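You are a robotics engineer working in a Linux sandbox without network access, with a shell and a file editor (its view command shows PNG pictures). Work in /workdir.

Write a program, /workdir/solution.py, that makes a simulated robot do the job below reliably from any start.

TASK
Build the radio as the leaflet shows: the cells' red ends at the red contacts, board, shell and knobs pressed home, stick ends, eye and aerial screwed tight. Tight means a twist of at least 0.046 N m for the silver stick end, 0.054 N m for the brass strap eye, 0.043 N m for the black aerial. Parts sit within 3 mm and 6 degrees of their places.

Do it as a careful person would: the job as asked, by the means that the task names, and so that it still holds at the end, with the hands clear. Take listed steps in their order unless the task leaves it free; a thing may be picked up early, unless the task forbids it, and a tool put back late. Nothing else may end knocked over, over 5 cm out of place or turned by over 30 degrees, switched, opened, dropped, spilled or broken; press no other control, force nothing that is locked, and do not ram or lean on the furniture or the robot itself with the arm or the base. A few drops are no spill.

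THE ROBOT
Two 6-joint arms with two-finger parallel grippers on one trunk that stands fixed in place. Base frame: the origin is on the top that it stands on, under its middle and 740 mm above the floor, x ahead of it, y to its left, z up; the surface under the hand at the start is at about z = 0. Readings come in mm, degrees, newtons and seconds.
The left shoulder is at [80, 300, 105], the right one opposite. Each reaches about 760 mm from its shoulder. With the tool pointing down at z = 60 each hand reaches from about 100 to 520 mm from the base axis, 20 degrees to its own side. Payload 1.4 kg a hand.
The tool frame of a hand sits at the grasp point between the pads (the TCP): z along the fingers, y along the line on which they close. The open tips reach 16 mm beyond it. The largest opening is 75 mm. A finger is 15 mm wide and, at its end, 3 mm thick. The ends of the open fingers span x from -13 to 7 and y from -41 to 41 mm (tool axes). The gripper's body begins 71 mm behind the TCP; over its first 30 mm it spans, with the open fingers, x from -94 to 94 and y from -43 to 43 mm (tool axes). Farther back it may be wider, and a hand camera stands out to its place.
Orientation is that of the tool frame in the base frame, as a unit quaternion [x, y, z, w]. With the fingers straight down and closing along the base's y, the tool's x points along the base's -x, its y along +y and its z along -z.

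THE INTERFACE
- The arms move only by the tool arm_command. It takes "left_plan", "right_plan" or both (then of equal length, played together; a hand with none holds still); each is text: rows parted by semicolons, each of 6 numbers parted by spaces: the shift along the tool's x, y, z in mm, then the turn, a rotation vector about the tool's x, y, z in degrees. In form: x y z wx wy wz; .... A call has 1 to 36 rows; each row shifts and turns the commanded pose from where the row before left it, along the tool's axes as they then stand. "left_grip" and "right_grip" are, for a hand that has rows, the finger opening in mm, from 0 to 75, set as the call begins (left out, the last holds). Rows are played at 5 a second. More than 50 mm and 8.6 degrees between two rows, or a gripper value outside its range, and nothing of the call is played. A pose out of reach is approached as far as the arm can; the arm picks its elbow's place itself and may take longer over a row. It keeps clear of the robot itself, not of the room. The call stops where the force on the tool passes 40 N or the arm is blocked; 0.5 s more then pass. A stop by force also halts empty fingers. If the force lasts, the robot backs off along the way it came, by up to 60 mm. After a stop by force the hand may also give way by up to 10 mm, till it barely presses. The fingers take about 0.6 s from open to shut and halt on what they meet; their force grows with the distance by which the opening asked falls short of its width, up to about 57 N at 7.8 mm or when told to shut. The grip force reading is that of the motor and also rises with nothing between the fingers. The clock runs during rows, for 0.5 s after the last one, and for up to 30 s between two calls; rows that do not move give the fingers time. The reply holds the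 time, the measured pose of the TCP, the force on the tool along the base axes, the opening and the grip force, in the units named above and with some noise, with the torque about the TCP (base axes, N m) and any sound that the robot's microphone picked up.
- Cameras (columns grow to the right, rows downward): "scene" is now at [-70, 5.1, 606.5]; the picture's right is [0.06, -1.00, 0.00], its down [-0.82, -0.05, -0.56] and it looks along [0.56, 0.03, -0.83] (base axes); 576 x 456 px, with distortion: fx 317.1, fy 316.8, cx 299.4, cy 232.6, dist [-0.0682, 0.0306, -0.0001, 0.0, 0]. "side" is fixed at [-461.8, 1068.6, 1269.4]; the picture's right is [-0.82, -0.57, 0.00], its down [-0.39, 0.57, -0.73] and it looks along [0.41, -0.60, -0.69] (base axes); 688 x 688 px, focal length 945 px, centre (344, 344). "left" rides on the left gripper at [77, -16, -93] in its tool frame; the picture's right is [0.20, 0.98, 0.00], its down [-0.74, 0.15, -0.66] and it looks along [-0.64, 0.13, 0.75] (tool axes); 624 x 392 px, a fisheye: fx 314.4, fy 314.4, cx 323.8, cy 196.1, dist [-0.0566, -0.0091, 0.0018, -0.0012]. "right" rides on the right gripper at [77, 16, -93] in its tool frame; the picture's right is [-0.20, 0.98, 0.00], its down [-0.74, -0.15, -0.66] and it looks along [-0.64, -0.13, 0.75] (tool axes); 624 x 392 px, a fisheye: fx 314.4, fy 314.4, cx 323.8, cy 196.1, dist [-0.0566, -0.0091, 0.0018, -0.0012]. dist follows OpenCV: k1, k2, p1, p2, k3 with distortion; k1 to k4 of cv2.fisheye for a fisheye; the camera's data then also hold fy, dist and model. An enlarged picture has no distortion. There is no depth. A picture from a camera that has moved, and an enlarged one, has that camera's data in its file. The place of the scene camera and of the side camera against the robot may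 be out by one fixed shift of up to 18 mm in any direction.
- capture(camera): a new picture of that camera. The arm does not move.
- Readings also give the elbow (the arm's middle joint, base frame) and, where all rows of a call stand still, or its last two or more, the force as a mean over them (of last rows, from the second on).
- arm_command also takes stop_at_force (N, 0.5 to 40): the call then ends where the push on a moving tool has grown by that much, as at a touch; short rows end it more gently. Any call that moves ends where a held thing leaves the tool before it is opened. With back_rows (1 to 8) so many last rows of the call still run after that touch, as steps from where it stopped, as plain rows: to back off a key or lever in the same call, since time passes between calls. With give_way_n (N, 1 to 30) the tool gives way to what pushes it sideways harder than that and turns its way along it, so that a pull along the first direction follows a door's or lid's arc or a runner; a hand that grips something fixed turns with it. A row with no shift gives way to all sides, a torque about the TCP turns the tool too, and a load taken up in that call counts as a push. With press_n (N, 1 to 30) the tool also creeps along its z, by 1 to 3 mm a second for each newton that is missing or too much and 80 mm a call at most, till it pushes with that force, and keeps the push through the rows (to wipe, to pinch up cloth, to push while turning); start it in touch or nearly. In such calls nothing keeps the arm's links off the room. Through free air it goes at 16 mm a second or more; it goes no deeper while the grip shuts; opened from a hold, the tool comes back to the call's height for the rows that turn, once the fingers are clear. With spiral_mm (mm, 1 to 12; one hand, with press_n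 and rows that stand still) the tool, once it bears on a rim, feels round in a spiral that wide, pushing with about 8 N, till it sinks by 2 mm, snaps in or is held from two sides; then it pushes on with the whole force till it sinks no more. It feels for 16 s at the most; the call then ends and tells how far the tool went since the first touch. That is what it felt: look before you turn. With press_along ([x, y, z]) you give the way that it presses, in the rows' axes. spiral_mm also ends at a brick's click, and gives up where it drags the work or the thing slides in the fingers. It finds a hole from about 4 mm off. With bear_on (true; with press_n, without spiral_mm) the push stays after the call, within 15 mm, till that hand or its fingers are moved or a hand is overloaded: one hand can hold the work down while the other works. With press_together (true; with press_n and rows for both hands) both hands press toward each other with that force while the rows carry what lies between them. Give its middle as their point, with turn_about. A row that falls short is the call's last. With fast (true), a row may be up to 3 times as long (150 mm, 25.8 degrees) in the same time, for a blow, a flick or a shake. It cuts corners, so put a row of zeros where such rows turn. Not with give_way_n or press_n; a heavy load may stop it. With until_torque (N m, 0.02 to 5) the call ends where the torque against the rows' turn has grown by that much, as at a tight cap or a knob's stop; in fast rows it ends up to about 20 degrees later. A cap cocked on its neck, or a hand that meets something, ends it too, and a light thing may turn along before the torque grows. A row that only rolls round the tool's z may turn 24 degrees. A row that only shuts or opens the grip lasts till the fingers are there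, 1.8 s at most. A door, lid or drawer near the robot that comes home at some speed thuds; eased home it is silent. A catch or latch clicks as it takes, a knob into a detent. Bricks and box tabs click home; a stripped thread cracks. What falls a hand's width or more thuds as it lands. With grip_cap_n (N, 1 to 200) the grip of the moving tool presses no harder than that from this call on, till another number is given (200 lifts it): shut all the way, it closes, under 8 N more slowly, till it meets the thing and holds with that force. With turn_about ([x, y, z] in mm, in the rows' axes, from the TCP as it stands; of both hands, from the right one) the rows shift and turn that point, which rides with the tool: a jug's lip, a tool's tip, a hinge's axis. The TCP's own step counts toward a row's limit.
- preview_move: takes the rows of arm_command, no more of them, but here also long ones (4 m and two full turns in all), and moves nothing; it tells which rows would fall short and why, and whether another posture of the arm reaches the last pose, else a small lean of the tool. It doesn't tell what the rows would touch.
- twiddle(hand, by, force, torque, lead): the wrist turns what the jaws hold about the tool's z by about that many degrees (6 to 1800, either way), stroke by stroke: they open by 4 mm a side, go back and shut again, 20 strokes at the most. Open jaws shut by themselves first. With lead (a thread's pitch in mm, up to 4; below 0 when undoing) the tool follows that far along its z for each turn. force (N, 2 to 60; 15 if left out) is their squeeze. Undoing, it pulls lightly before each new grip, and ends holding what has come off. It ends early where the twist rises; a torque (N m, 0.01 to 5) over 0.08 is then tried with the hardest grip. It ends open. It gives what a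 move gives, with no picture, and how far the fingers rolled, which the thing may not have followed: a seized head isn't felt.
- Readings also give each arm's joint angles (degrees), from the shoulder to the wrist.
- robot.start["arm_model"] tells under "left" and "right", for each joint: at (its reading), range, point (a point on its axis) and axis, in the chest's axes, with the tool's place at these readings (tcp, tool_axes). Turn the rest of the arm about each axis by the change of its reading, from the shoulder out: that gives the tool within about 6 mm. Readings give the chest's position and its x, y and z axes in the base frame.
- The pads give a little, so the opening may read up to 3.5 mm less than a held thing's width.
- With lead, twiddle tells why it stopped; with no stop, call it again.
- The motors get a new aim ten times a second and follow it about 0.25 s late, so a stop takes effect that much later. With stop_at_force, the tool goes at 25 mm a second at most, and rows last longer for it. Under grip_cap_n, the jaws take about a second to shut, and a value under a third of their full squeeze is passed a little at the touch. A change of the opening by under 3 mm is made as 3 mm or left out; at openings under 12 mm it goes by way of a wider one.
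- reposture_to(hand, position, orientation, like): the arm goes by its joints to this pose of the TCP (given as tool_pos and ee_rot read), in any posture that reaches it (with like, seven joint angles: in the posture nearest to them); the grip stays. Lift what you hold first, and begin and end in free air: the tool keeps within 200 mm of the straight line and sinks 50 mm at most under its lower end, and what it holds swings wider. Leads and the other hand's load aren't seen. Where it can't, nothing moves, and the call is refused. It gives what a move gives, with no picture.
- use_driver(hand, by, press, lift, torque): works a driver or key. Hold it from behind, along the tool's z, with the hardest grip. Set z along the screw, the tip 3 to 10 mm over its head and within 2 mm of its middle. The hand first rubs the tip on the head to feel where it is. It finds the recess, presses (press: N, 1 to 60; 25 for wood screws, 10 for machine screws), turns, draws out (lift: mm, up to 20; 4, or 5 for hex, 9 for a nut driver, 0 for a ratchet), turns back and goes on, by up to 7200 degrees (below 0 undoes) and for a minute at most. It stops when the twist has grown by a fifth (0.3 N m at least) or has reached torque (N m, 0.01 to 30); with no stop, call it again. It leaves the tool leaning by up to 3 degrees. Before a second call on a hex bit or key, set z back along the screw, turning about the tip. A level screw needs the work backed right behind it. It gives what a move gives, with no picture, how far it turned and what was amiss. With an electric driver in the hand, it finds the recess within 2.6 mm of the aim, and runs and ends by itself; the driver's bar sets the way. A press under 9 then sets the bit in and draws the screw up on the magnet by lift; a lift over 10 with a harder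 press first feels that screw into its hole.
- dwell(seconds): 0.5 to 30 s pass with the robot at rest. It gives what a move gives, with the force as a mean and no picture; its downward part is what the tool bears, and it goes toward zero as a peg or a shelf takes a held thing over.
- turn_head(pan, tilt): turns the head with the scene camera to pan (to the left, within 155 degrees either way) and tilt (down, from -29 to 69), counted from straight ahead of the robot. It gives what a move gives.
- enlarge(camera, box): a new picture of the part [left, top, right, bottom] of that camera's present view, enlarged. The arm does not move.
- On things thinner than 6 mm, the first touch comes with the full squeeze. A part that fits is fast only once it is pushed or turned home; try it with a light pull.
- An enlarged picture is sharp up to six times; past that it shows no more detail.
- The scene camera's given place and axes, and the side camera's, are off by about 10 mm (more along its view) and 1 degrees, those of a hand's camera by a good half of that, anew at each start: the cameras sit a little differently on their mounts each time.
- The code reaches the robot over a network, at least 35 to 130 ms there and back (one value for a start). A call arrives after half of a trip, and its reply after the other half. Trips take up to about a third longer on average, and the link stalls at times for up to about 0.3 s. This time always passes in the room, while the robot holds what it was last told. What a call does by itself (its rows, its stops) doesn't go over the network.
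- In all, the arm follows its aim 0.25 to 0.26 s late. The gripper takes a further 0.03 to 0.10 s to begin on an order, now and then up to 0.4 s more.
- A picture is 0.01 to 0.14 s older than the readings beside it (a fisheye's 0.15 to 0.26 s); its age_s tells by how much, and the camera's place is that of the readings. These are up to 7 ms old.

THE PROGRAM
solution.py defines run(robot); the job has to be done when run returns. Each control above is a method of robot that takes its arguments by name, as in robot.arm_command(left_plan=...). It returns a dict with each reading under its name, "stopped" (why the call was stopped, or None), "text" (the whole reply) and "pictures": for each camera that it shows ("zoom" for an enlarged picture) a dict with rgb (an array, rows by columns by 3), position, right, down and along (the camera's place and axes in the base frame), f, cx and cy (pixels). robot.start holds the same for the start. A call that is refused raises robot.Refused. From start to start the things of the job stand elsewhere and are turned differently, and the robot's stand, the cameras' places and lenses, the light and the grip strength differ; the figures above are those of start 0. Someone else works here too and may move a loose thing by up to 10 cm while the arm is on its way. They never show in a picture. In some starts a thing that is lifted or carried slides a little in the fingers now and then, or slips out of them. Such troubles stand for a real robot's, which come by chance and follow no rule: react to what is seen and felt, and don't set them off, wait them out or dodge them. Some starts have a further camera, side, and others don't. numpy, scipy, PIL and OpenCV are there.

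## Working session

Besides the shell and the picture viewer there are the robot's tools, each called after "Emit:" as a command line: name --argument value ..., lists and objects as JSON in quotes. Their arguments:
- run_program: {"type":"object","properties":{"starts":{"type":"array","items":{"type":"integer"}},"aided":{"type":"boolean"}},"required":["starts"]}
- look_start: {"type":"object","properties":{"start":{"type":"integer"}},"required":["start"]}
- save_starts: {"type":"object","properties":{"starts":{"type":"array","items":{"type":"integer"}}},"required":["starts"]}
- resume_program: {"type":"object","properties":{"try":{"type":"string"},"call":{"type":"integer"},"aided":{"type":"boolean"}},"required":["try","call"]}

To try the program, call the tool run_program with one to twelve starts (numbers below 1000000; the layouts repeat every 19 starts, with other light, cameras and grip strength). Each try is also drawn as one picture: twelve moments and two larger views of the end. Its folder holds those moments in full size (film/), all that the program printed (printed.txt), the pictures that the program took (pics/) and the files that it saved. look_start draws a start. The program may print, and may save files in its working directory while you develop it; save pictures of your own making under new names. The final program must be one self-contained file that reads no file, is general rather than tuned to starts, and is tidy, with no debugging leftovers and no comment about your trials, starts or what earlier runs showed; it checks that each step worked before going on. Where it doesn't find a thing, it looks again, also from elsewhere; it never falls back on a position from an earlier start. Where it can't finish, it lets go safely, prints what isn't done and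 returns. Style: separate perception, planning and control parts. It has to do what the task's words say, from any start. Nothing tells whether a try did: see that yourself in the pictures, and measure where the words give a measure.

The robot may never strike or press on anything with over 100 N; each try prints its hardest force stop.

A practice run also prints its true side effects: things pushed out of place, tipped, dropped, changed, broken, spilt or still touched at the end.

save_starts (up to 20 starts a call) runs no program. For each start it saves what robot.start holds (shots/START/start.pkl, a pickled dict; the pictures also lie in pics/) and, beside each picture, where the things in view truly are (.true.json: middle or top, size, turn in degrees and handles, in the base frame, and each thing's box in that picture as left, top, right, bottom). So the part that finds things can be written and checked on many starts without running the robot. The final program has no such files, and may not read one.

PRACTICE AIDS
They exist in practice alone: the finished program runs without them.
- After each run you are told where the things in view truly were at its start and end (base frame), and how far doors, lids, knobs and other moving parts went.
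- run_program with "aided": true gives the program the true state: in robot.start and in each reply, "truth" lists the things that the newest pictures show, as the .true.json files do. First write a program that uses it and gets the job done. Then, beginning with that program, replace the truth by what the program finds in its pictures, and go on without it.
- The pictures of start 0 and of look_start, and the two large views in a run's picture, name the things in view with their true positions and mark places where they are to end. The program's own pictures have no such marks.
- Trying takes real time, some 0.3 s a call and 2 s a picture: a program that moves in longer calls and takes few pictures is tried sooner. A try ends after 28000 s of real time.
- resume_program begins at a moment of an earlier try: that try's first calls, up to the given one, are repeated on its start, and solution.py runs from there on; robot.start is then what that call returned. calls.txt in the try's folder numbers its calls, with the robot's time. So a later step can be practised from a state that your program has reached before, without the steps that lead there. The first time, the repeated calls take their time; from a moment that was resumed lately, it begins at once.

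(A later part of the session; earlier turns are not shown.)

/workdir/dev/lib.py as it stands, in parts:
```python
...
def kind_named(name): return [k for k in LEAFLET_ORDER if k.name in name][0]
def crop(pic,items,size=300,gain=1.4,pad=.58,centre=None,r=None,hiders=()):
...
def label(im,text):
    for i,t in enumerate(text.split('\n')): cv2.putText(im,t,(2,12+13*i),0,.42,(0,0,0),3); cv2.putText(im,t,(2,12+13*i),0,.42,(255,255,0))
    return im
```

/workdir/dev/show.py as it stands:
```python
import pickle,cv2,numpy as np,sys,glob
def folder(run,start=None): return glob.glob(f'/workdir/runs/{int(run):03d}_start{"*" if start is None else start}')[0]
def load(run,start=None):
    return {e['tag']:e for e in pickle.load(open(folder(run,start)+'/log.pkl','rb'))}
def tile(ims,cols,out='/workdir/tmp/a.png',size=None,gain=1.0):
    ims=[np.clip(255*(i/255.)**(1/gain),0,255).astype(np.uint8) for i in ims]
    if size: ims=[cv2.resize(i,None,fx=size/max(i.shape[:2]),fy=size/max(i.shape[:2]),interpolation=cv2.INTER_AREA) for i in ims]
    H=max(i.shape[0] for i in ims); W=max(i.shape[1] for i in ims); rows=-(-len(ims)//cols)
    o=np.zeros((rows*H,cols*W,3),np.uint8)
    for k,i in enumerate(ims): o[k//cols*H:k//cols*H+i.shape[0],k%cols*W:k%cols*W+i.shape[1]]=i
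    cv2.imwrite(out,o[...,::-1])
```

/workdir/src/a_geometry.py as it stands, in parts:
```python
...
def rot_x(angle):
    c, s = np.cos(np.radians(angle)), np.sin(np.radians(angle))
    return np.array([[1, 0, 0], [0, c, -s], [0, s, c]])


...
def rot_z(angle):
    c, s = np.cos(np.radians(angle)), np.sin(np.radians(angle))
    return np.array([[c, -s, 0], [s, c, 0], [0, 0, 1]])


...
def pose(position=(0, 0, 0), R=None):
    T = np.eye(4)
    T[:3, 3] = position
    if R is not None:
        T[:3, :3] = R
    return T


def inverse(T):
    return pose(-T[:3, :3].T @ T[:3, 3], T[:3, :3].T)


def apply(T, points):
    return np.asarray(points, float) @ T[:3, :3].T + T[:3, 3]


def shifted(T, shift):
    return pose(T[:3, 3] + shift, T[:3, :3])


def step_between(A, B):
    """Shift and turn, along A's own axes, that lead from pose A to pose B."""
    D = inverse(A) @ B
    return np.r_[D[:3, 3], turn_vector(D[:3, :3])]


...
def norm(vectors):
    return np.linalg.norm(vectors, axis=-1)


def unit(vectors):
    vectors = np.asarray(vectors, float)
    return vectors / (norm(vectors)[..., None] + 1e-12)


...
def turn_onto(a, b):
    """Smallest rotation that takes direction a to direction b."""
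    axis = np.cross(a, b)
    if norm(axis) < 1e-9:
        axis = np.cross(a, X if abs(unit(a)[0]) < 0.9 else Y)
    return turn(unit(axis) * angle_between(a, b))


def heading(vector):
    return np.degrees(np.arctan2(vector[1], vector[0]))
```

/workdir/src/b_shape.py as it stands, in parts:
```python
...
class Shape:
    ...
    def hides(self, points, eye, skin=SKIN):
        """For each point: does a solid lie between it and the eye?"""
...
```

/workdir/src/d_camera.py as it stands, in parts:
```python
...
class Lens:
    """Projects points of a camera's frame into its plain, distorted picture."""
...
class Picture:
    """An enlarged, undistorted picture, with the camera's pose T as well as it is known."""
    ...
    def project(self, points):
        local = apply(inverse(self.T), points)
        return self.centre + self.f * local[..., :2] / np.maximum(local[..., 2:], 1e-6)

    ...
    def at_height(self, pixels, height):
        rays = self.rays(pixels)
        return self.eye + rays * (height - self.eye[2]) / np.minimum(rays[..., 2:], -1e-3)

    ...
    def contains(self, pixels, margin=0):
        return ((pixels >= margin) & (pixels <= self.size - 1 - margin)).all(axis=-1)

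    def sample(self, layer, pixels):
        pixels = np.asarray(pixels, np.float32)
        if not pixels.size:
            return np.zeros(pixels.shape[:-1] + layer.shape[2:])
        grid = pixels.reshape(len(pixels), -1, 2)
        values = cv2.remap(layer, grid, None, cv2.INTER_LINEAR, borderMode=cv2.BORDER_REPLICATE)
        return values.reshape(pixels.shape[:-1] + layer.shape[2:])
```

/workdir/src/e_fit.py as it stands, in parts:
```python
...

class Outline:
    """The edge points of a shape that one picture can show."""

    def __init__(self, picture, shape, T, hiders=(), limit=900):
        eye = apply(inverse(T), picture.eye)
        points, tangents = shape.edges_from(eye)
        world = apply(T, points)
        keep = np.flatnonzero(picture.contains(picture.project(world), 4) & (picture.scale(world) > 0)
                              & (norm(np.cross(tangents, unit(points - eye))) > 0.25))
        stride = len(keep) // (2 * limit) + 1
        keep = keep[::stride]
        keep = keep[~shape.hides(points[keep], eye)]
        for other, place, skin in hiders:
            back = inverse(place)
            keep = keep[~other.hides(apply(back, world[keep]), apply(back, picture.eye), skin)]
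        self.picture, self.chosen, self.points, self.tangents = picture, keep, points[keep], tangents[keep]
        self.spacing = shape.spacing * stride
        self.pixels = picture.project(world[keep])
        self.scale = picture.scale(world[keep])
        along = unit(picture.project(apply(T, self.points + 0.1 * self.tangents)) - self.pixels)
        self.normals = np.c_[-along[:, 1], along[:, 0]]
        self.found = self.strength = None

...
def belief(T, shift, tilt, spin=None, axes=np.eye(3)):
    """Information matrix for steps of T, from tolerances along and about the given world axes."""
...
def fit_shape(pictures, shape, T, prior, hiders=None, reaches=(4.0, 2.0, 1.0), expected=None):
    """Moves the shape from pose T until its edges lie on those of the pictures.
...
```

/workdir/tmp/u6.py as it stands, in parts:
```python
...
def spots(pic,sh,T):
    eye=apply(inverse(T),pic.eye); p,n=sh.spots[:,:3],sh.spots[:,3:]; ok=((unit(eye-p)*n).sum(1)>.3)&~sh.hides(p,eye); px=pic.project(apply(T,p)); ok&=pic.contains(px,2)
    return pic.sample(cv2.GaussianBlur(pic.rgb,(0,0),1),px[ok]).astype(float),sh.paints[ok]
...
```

View /workdir/tmp/a.png

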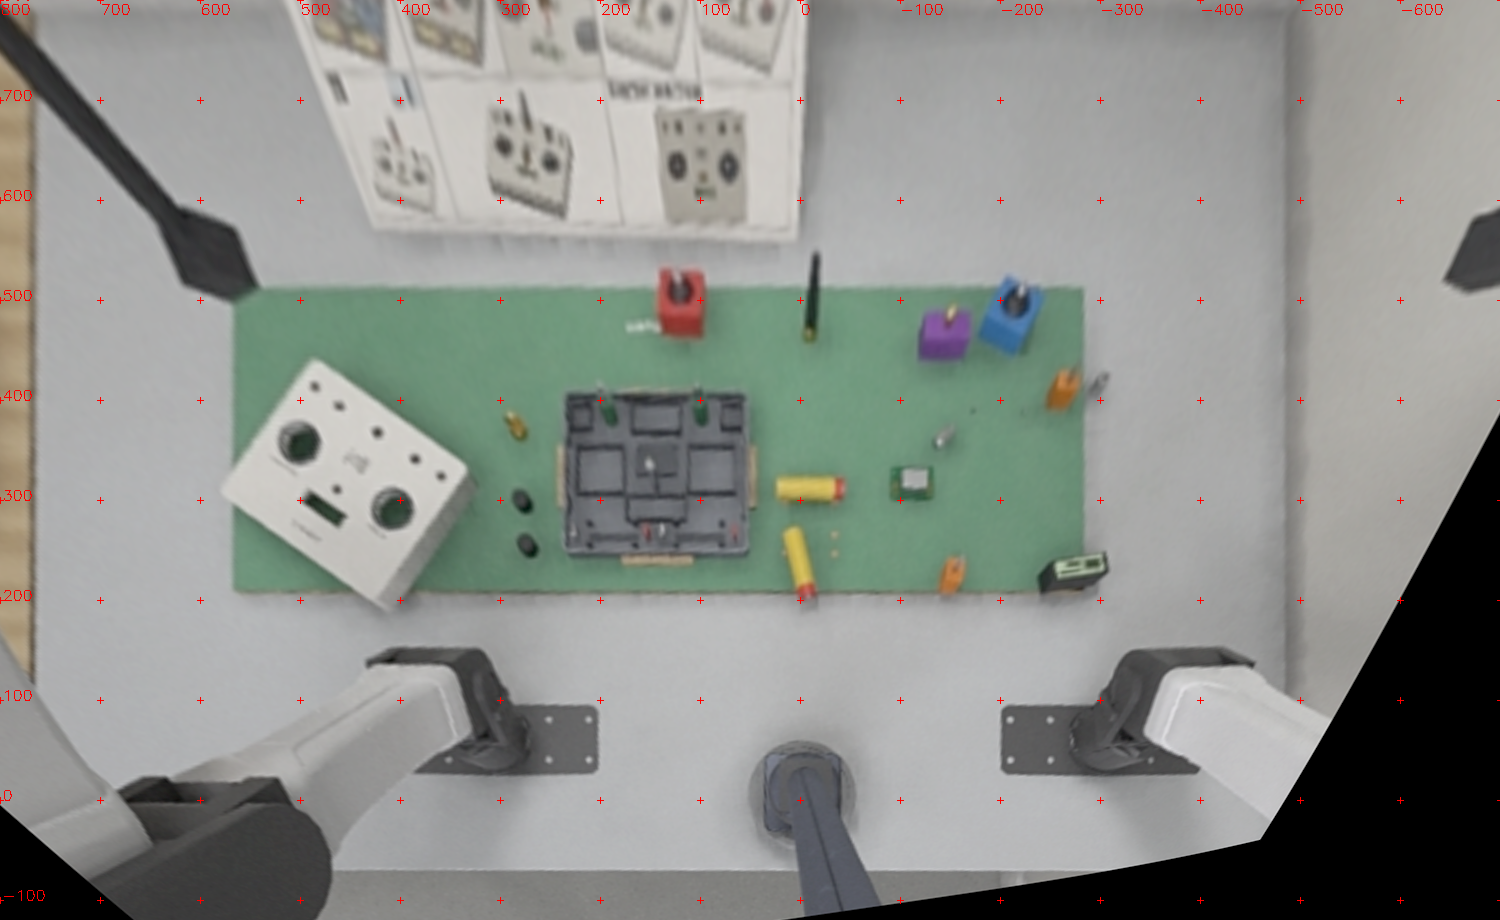

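```bash
cd /workdir
cat > src/f_find.py <<'E'


# ======================================================================
# Perception: finding a part in a picture
# ======================================================================

# Each colour as log red/green, log blue/green, the spread of these, and its
# range of log brightness against the mat.
PAINTS = {
    'red': (1.00, -0.09, 0.28, -1.7, 1.0), 'orange': (0.58, -0.88, 0.22, -1.2, 1.0),
    'yellow': (0.15, -0.95, 0.22, -0.6, 1.5), 'brass': (0.10, -0.76, 0.25, -1.0, 1.2),
    'blue': (-0.66, 0.48, 0.25, -1.1, 1.0), 'purple': (0.50, 0.76, 0.25, -1.5, 1.0),
    'green': (-0.72, -0.38, 0.18, -1.2, 0.0), 'screen': (-0.13, -0.21, 0.18, -0.1, 1.5),
    'black': (-0.04, 0.00, 0.30, -4.0, -0.55), 'silver': (-0.03, -0.02, 0.19, -0.75, 1.5),
    'white': (0.01, -0.01, 0.15, 0.0, 1.5), 'mat': (-0.37, -0.22, 0.14, -1.0, 1.0)}
EDGE_DIRECTIONS = 8


def hue_likeness(tones, colour):
    red, blue, spread = PAINTS[colour][:3]
    distance = (tones[..., 0] - tones[..., 1] - red) ** 2 + (tones[..., 2] - tones[..., 1] - blue) ** 2
    return np.exp(-0.5 * (distance / spread ** 2) ** 2)


def mat_brightness(tones):
    """The log brightness that the mat has in this light, from the mat or else from the table."""
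    tones = tones[::4, ::4].reshape(-1, 3)
    green = hue_likeness(tones, 'mat') > 0.5
    return np.median(tones[green, 1]) if green.mean() > 0.1 else np.percentile(tones[:, 1], 70) - 0.3


def likeness(tones, level, colour):
    """How well, from 0 to 1, these pixels show the colour."""
    low, high = PAINTS[colour][3:]
    brightness = tones[..., 1] - level
    return hue_likeness(tones, colour) * np.clip(0.5 + 3 * np.minimum(brightness - low, high - brightness), 0, 1)


def structure(tones):
    """The entries xx, yy, xy of the structure tensor of each pixel."""
    gx, gy = cv2.Sobel(tones, cv2.CV_32F, 1, 0) / 8, cv2.Sobel(tones, cv2.CV_32F, 0, 1) / 8
    return (gx * gx).sum(axis=2), (gy * gy).sum(axis=2), (gx * gy).sum(axis=2)


def visible_spots(picture, shape, T, hiders=()):
    """Pixels, colours and weights of the painted spots that the picture can show."""
    eye = apply(inverse(T), picture.eye)
    points, normals = shape.spots[:, :3], shape.spots[:, 3:]
    pixels = picture.project(apply(T, points))
    keep = np.flatnonzero(((unit(eye - points) * normals).sum(axis=1) > 0.25) & picture.contains(pixels, 2))
    keep = keep[~shape.hides(points[keep], eye)]
    keep = keep[~hidden(apply(T, points[keep]), picture.eye, hiders)]
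    _, group, counts = np.unique(shape.paints[keep], return_inverse=True, return_counts=True)
    weights = counts[group] ** -0.5
    return pixels[keep], shape.paints[keep], weights / max(weights.sum(), 1e-9)


def colour_agreement(picture, shape, T, hiders=()):
    pixels, colours, weights = visible_spots(picture, shape, T, hiders)
    tones, level = picture.sample(picture.tones, pixels), mat_brightness(picture.tones)
    return sum(likeness(tones[colours == c], level, c) @ weights[colours == c] for c in set(colours))


class Matcher:
    """Slides the looks of a shape over a coarse cut-out of a picture."""

    RADIUS = 24  # pixels that the shape's radius takes in the cut-out

    def __init__(self, picture, shape, centre, radius, reach):
        self.picture, self.shape, self.colours = picture, shape, sorted(set(shape.paints))
        scale = picture.scale(centre)
        self.zoom = min(1.0, self.RADIUS / (radius * scale))
        self.reach = int(np.ceil(reach * scale * self.zoom))
        half = int(1.7 * radius * scale * self.zoom) + self.reach
        self.origin = picture.project(centre) - half / self.zoom
        smooth = cv2.GaussianBlur(picture.tones, (0, 0), 0.4 / self.zoom)
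        to_cut = self.zoom * np.c_[np.eye(2), -self.origin]
        tones = cv2.warpAffine(smooth, to_cut, (2 * half + 1,) * 2, borderMode=cv2.BORDER_REPLICATE)
        xx, yy, xy = structure(tones)
        direction, strength = np.arctan2(2 * xy, xx - yy) / 2, (xx + yy) / (xx + yy + 0.05 ** 2)
        layers = [cv2.GaussianBlur(strength * np.cos(direction - np.pi * k / EDGE_DIRECTIONS) ** 8, (0, 0), 0.8)
                  for k in range(EDGE_DIRECTIONS)]
        level = mat_brightness(picture.tones)
        layers += [likeness(tones, level, colour) for colour in self.colours]
        self.windows = np.lib.stride_tricks.sliding_window_view(
            np.array(layers, np.float32), (2 * self.reach + 1,) * 2, axis=(1, 2))

    def _votes(self, layers, pixels):
        cells = np.round((pixels - self.origin) * self.zoom).astype(int) - self.reach
        columns, rows = np.clip(cells, 0, self.windows.shape[1] - 1).T
        return self.windows[layers, rows, columns]

    def slide(self, T, middle, hiders=()):
        """The best score of the shape so turned, and its pose there, at the same height."""
        outline = Outline(self.picture, self.shape, T, hiders, limit=80)
        if len(outline.points) < 10:
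            return 0.0, T
        directions = np.arctan2(outline.normals[:, 1], outline.normals[:, 0]) * EDGE_DIRECTIONS / np.pi
        scores = self._votes(np.round(directions).astype(int) % EDGE_DIRECTIONS, outline.pixels).mean(axis=0)
        pixels, colours, weights = visible_spots(self.picture, self.shape, T, hiders)
        if len(pixels):
            layers = EDGE_DIRECTIONS + np.searchsorted(self.colours, colours)
            scores = scores + 0.4 * np.tensordot(weights, self._votes(layers, pixels), 1)
        row, column = np.unravel_index(scores.argmax(), scores.shape)
        centre = apply(T, middle)
        pixel = self.picture.project(centre) + (np.array([column, row]) - self.reach) / self.zoom
        return scores.max(), shifted(T, self.picture.at_height(pixel, centre[2]) - centre)


def narrowing(reach):
    """Search reaches that halve down to about a millimetre."""
    return np.geomspace(max(reach, 2.0), 1.0, max(2, round(np.log2(reach)) + 1))


def resting_turns(kind, step=8.0):
    """All the ways in which a part of this kind can lie on a level surface."""
    for up in kind.rests:
        period = 360 if abs(up[2]) < 0.5 else 360 / kind.symmetry if kind.symmetry else step
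        for yaw in np.linspace(0, period, round(period / step), endpoint=False):
            yield rot_z(yaw) @ turn_onto(up, Z)


def underside(shape, T):
    """Points along the edges and the lowest lines of a shape at pose T."""
    centres, axes, radii = shape.rounds[:, :3], shape.rounds[:, 3:6], shape.rounds[:, 6:7]
    lowest = centres - radii * unit(T[2, :3] - axes * (axes @ T[2, :3])[:, None])
    return apply(T, np.vstack([shape.edges[:, :3], lowest]))


def same_look(kind, A, B, shift=4.0, angle=20.0):
    """Do two poses of a part come to the same, as far as its symmetry lets one tell?"""
    if norm(apply(A, kind.middle) - apply(B, kind.middle)) > shift:
        return False
    return norm(step_between(A, nearest_twin(kind, B, A))[3:]) < angle


def nearest_twin(kind, T, like):
    """Among the poses that look the same as T, the one that is turned most like the other."""
    D = T[:3, :3].T @ like[:3, :3]
    spin = np.degrees(np.arctan2(D[1, 0] - D[0, 1], D[0, 0] + D[1, 1]))
    if kind.symmetry:
        spin = round(spin * kind.symmetry / 360) * 360 / kind.symmetry
    return T @ pose(R=rot_z(spin))


@dataclass
class Sighting:
    T: np.ndarray
    score: float         # from 0 to 1, by edges and colours
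    lead: float = 1.0    # by how much it beats the best different reading of the picture


def judge(picture, kind, fit, hiders=()):
    colours = colour_agreement(picture, kind.shape, fit.T, hiders)
    return Sighting(fit.T, fit.support * (0.3 + 0.7 * colours) if fit.length > kind.radius else 0.0)


def fit_resting(picture, kind, T, ground, hiders=()):
    """Fits a part that rests on the ground, a height map: level if it can be, else leaning."""
    shape, reaches = kind.shape, narrowing(0.14 * kind.radius)

    def settled(T):
        points = underside(shape, T)
        return shifted(T, -Z * (points[:, 2] - ground.floor(points)).min())

    def flat(T):
        level = min((rot_z(heading(T[:3, 0]) - heading(R[:, 0])) @ R for R in [T[:3, :3]]), key=id)
        return level

    fit = fit_shape([picture], shape, T, belief(T, (10, 10, 1), 1, 15), [hiders], reaches)
    leaning = fit
    for tolerance, reach in ((5, reaches), (1.5, reaches[-2:])):
        expected = settled(leaning.T)
        leaning = fit_shape([picture], shape, leaning.T, belief(expected, (10, 10, tolerance), 10, 15),
                            [hiders], reach, expected)
    return judge(picture, kind, leaning if leaning.support > fit.support + 0.03 else fit, hiders)


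def locate(picture, kind, near, reach, ground, hiders=(), tries=5):
    """Looks for a resting part within reach of a point, however it may lie."""
    floor = ground.floor(near[None])[0]
    matcher = Matcher(picture, kind.shape, near, kind.radius, reach + 0.5 * kind.radius)
    matches = []
    for R in resting_turns(kind):
        height = floor - ((kind.corners - kind.middle) @ R[2]).min()
        centre = picture.at_height(picture.project(near), height)
        matches.append(matcher.slide(pose(centre - R @ kind.middle, R), kind.middle, hiders))
    matches.sort(key=lambda match: -match[0])
    starts = []
    for score, T in matches:
        if len(starts) < tries and score > 0.8 * matches[0][0] and not any(same_look(kind, T, S) for S in starts):
            starts.append(T)
    sightings = []
    for T in starts:
        centre = apply(T, kind.middle)
        lift = ground.floor(centre[None])[0] - floor
        T = shifted(T, picture.at_height(picture.project(centre), centre[2] + lift) - centre)
        sightings.append(fit_resting(picture, kind, T, ground, hiders))
    return best_of(kind, sightings)


def best_of(kind, sightings):
    best = max(sightings, key=lambda s: s.score)
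    rivals = [s.score for s in sightings if not same_look(kind, s.T, best.T, kind.radius / 2, 35)]
    return Sighting(best.T, best.score, best.score - max(rivals, default=0.0))
E
python - <<'E'
s=open('/workdir/src/f_find.py').read()
a=s.index('    def flat(T):'); b=s.index('    fit = fit_shape([picture], shape, T, belief(T, (10, 10, 1)')
open('/workdir/src/f_find.py','w').write(s[:a]+s[b:])
s=open('/workdir/src/e_fit.py').read()
s=s.replace("""        for other, place, skin in hiders:
            back = inverse(place)
            keep = keep[~other.hides(apply(back, world[keep]), apply(back, picture.eye), skin)]
""","""        keep = keep[~hidden(world[keep], picture.eye, hiders)]
""")
s=s.replace('''class Outline:''','''def hidden(points, eye, hiders):
    """For each point: does one of the hiders, given as (shape, pose, skin), stand in front of it?"""
    behind = np.zeros(len(points), bool)
    for shape, T, skin in hiders:
        back = inverse(T)
        behind |= shape.hides(apply(back, points), apply(back, eye), skin)
    return behind


class Outline:''')
open('/workdir/src/e_fit.py','w').write(s)
E
cat > src/g_map.py <<'E'


# ======================================================================
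# Perception: the height map of the table
# ======================================================================

class HeightMap:
    """The height of whatever stands on the table, in cells of a millimetre."""

    ORIGIN, SIZE = np.array([-150, -700]), (1000, 1550)
    MARGINS = (0, 1, 3, 6, 12, 24)

    def __init__(self, things):
        """things lists (shape, pose) pairs."""
        heights = np.zeros(self.SIZE, np.float32)
        solids = [apply(T, corners) for shape, T in things for corners in shape.solids]
        for corners in sorted(solids, key=lambda c: c[:, 2].max()):
            outline = cv2.convexHull(np.round(16 * (corners[:, :2] - self.ORIGIN)[:, ::-1]).astype(np.int32))
            cv2.fillConvexPoly(heights, outline, float(corners[:, 2].max()), shift=4)
        self._grown = {0: heights}

    def grown(self, margin):
        """The map with everything wider by the margin, or narrower if that is below zero."""
        if margin not in self._grown:
            smaller = max((m for m in self.MARGINS if m < margin), default=0)
            width = 2 * abs(margin - smaller) + 1
            kernel = cv2.getStructuringElement(cv2.MORPH_ELLIPSE, (width, width))
            self._grown[margin] = (cv2.dilate if margin > 0 else cv2.erode)(self.grown(smaller), kernel)
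        return self._grown[margin]

    def height(self, points, margin=0):
        rows = np.clip((points[..., 0] - self.ORIGIN[0] + 0.5).astype(int), 0, self.SIZE[0] - 1)
        columns = np.clip((points[..., 1] - self.ORIGIN[1] + 0.5).astype(int), 0, self.SIZE[1] - 1)
        return self.grown(margin)[rows, columns]

    def floor(self, points):
        """The height of what is wide enough to carry a part at these points."""
        return self.height(points, -2)
E
cat > tmp/u8.py <<'E'
exec(open('/workdir/dev/lib.py').read())
import pickle,time
from multiprocessing import Pool
res=pickle.load(open('tmp/partposes.pkl','rb')); cal=pickle.load(open('tmp/scenecal.pkl','rb'))
def job(s):
    L=load(9,s); TJ,Tc=cal[s]; out=[]; TJ=shifted(TJ,[15,0,0]); ground=HeightMap([(MAT,TJ)])
    for k,key,T0,sup,t in res:
        if key[:2]!=(9,s) or k not in sys.argv[1:] and len(sys.argv)>1: continue
        K=kind_named(t['name']); pic=Picture(L[key[2]]['pic']); c=np.array(t['centre'])
        pic.T=shifted(pic.T,c-apply(T0,K.middle)); t0=time.time()
        g=locate(pic,K,c+[4,-5,0],15,ground); dt=time.time()-t0
        out.append((k,s,g.score,g.lead,dt,label(crop(pic,[(K.shape,g.T)],size=150),f'{s} {g.score:.2f} {g.lead:.2f}')))
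    return out
R=sorted(sum(Pool(2).map(job,list(cal)),[]),key=lambda r:r[0])
for k in sorted({r[0] for r in R}):
    a=np.array([r[2:5] for r in R if r[0]==k]); print(k,'score',np.sort(a[:,0])[:6],'lead',np.sort(a[:,1])[:6],'t',a[:,2].mean().round(2))
tile([r[5] for r in R if r[0] in('end','knob','eye') or r[2]<.55 or r[3]<.1],12)
E
export OMP_NUM_THREADS=1 OPENBLAS_NUM_THREADS=1; time python tmp/u8.py
```

```text
aerial score [0.72 0.76 0.76 0.82 0.83 0.86] lead [0.54 0.55 0.72 0.76 0.76 0.82] t 0.15
board score [0.63 0.64 0.65 0.65 0.67 0.67] lead [0.23 0.28 0.3  0.31 0.32 0.37] t 0.29
cell score [0.68 0.69 0.72 0.73 0.75 0.76] lead [0.07 0.11 0.24 0.25 0.28 0.28] t 0.18
display score [0.77 0.8  0.82 0.86 0.87 0.88] lead [0.17 0.2  0.21 0.32 0.34 0.45] t 0.56
end score [0.39 0.59 0.62 0.62 0.62 0.64] lead [0.01 0.01 0.01 0.02 0.03 0.03] t 0.16
eye score [0.53 0.55 0.62 0.66 0.67 0.74] lead [0.01 0.01 0.01 0.03 0.07 0.13] t 0.5
gimbal score [0.38 0.71 0.72 0.73 0.74 0.74] lead [0.01 0.27 0.28 0.29 0.31 0.32] t 0.2
knob score [0.47 0.63 0.65 0.66 0.69 0.69] lead [0.   0.01 0.01 0.01 0.03 0.03] t 0.19
module score [0.55 0.65 0.75 0.76 0.77 0.78] lead [0.01 0.05 0.12 0.13 0.18 0.22] t 0.33
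shell score [0.45 0.61 0.67 0.69 0.7  0.7 ] lead [0.22 0.25 0.29 0.3  0.33 0.34] t 0.4
switch score [0.58 0.59 0.6  0.69 0.7  0.71] lead [0.07 0.14 0.2  0.21 0.23 0.38] t 0.3
real	0m19.751s
user	0m36.804s
sys	0m0.678s
```

View /workdir/tmp/a.png

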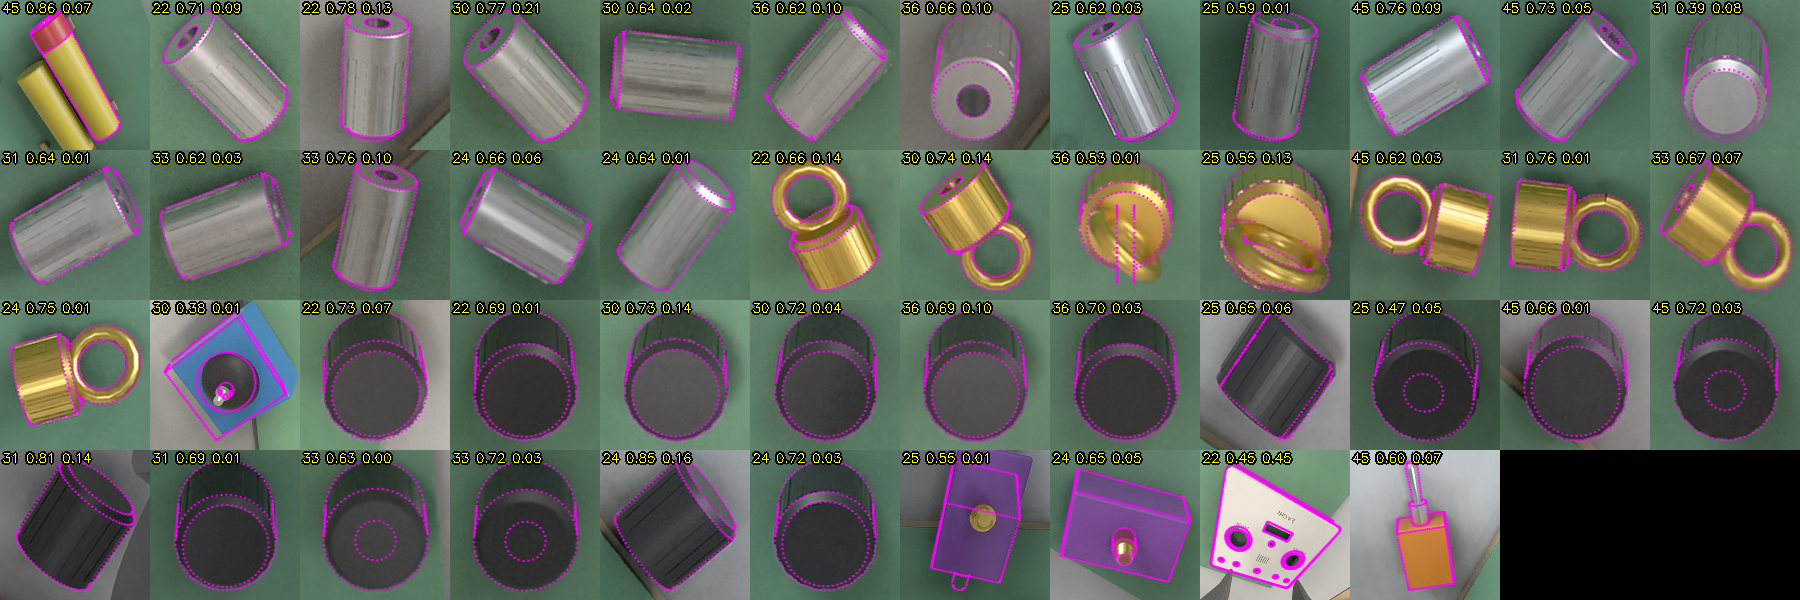

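```bash
cd /workdir; cat > tmp/u9.py <<'E'
exec(open('/workdir/dev/lib.py').read())
import pickle
from scipy.optimize import least_squares
cal=pickle.load(open('tmp/scenecal.pkl','rb'))
for s,px in((22,[(236,56),(408,83),(378,208),(227,174)]),(30,[(241,57),(404,78),(378,192),(234,163)])):
    TJ,Tc=cal[s]; ln=Lens(load(9,s)['scene']['pic'])
    def f(p):
        P=np.array([(-p[4]/2,p[5],0),(p[4]/2,p[5],0),(p[4]/2,0,0),(-p[4]/2,0,0)])@rot_x(p[3]).T@rot_z(p[2]).T+[p[0],p[1],-8]
        return (ln.pixels(apply(inverse(Tc)@TJ,P))-px).ravel()
    r=least_squares(f,[0,240,0,55,420,297]); print(r.x,r.fun)
E
python tmp/u9.py
```

```text
[ 20.19 247.04  -3.26  57.97 428.78 302.63] [-0.05  1.06  1.16 -0.68 -1.17 -0.25 -0.08 -0.07]
[  8.17 242.29   0.19  57.89 443.29 298.4 ] [ 0.15 -0.26  0.59  0.4  -0.59 -0.78 -0.26  0.65]
```

```bash
cd /workdir; ls -la . src dev tmp runs; wc -l src/*.py dev/*.py
```

```text
.:
total 52
drwxr-xr-x  9 agent agent 4096 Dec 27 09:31 .
drwxr-xr-x 22 root  root  4096 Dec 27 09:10 ..
drwxr-xr-x  2 agent agent 4096 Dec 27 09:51 dev
drwxr-xr-x  2 agent agent 4096 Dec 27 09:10 pics
drwxr-xr-x 17 agent agent 4096 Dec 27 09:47 runs
drwxr-xr-x 21 agent agent 4096 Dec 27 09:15 shots
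-rw-r--r--  1 agent agent 9452 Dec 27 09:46 solution.py
drwxr-xr-x  2 agent agent 4096 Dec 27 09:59 src
drwxr-xr-x  3 agent agent 4096 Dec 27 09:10 start0
drwxr-xr-x  2 agent agent 4096 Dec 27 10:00 tmp

dev:
total 60
drwxr-xr-x 2 agent agent 4096 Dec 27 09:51 .
drwxr-xr-x 9 agent agent 4096 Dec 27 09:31 ..
-rw-r--r-- 1 agent agent 1229 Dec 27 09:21 cam.py
-rw-r--r-- 1 agent agent 1605 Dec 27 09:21 e1.py
-rw-r--r-- 1 agent agent 2517 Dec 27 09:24 e2.py
-rw-r--r-- 1 agent agent 1119 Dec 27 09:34 e3.py
-rw-r--r-- 1 agent agent 1878 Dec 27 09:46 e4.py
-rw-r--r-- 1 agent agent 3182 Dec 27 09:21 exp_base.py
-rw-r--r-- 1 agent agent 2118 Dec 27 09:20 kin.py
-rw-r--r-- 1 agent agent 4776 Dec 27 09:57 lib.py
-rw-r--r-- 1 agent agent 4106 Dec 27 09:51 pm.py
-rw-r--r-- 1 agent agent  807 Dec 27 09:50 show.py
-rw-r--r-- 1 agent agent 1045 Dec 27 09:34 views.py

runs:
total 68
drwxr-xr-x 17 agent agent 4096 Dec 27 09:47 .
drwxr-xr-x  9 agent agent 4096 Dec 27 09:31 ..
drwxr-xr-x  4 agent agent 4096 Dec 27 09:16 002_start4
drwxr-xr-x  4 agent agent 4096 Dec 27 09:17 003_start4
drwxr-xr-x  4 agent agent 4096 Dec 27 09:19 004_start4
drwxr-xr-x  4 agent agent 4096 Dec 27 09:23 005_start4
drwxr-xr-x  4 agent agent 4096 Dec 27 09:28 006_start4
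drwxr-xr-x  4 agent agent 4096 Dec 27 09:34 007_start9
drwxr-xr-x  4 agent agent 4096 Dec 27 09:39 008_start9
drwxr-xr-x  4 agent agent 4096 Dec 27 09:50 009_start22
drwxr-xr-x  4 agent agent 4096 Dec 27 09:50 009_start24
drwxr-xr-x  4 agent agent 4096 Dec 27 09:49 009_start25
drwxr-xr-x  4 agent agent 4096 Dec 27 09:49 009_start30
drwxr-xr-x  4 agent agent 4096 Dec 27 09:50 009_start31
drwxr-xr-x  4 agent agent 4096 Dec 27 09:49 009_start33
drwxr-xr-x  4 agent agent 4096 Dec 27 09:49 009_start36
drwxr-xr-x  4 agent agent 4096 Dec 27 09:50 009_start45

src:
total 64
drwxr-xr-x 2 agent agent  4096 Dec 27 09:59 .
drwxr-xr-x 9 agent agent  4096 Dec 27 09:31 ..
-rw-r--r-- 1 agent agent  2823 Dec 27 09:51 a_geometry.py
-rw-r--r-- 1 agent agent  8494 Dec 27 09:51 b_shape.py
-rw-r--r-- 1 agent agent 10750 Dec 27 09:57 c_parts.py
-rw-r--r-- 1 agent agent  3024 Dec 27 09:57 d_camera.py
-rw-r--r-- 1 agent agent  6324 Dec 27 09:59 e_fit.py
-rw-r--r-- 1 agent agent  9886 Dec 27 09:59 f_find.py
-rw-r--r-- 1 agent agent  1847 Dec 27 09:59 g_map.py

tmp:
total 14700
drwxr-xr-x 2 agent agent    4096 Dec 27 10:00 .
drwxr-xr-x 9 agent agent    4096 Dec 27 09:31 ..
-rw-r--r-- 1 agent agent 1530016 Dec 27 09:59 a.png
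-rw-r--r-- 1 agent agent 3380398 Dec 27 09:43 b.png
-rw-r--r-- 1 agent agent    4441 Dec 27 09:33 back.pkl
-rw-r--r-- 1 agent agent    2505 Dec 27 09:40 back2.pkl
-rw-r--r-- 1 agent agent 2474573 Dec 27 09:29 c.png
-rw-r--r-- 1 agent agent     391 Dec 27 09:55 finger.pkl
-rw-r--r-- 1 agent agent     348 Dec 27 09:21 jig.py
-rw-r--r-- 1 agent agent    2767 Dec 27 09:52 partdims.pkl
-rw-r--r-- 1 agent agent   58176 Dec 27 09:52 partposes.pkl
-rw-r--r-- 1 agent agent    2762 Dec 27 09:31 poses.pkl
-rw-r--r-- 1 agent agent 2171373 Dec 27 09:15 sc0.png
-rw-r--r-- 1 agent agent 2169907 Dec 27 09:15 sc1.png
-rw-r--r-- 1 agent agent 2323458 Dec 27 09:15 sc2.png
-rw-r--r-- 1 agent agent    2714 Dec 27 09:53 scenecal.pkl
-rw-r--r-- 1 agent agent  799064 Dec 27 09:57 spots.pkl
-rw-r--r-- 1 agent agent    1002 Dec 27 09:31 t1.py
-rw-r--r-- 1 agent agent    1124 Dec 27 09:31 t2.py
-rw-r--r-- 1 agent agent     301 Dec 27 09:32 t3.py
-rw-r--r-- 1 agent agent    3091 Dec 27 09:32 t4.py
-rw-r--r-- 1 agent agent    1067 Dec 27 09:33 t5.py
-rw-r--r-- 1 agent agent    3132 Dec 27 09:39 t6.py
-rw-r--r-- 1 agent agent     705 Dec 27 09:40 t7.py
-rw-r--r-- 1 agent agent    2515 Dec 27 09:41 t8.py
-rw-r--r-- 1 agent agent    1305 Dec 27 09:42 t9.py
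-rw-r--r-- 1 agent agent     762 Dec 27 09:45 u1.py
-rw-r--r-- 1 agent agent    2861 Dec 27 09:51 u2.py
-rw-r--r-- 1 agent agent    1406 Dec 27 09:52 u3.py
-rw-r--r-- 1 agent agent    1519 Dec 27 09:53 u4.py
-rw-r--r-- 1 agent agent    2233 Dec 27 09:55 u5.py
-rw-r--r-- 1 agent agent    2336 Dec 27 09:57 u6.py
-rw-r--r-- 1 agent agent     876 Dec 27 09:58 u7.py
-rw-r--r-- 1 agent agent    1078 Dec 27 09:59 u8.py
-rw-r--r-- 1 agent agent     564 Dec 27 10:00 u9.py
-rw-r--r-- 1 agent agent    7971 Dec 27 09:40 w8.pkl
  107 src/a_geometry.py
  166 src/b_shape.py
  217 src/c_parts.py
   76 src/d_camera.py
  119 src/e_fit.py
  201 src/f_find.py
   38 src/g_map.py
   23 dev/cam.py
   28 dev/e1.py
   45 dev/e2.py
   19 dev/e3.py
   33 dev/e4.py
   45 dev/exp_base.py
   38 dev/kin.py
   68 dev/lib.py
   56 dev/pm.py
   11 dev/show.py
   16 dev/views.py
 1306 total
```

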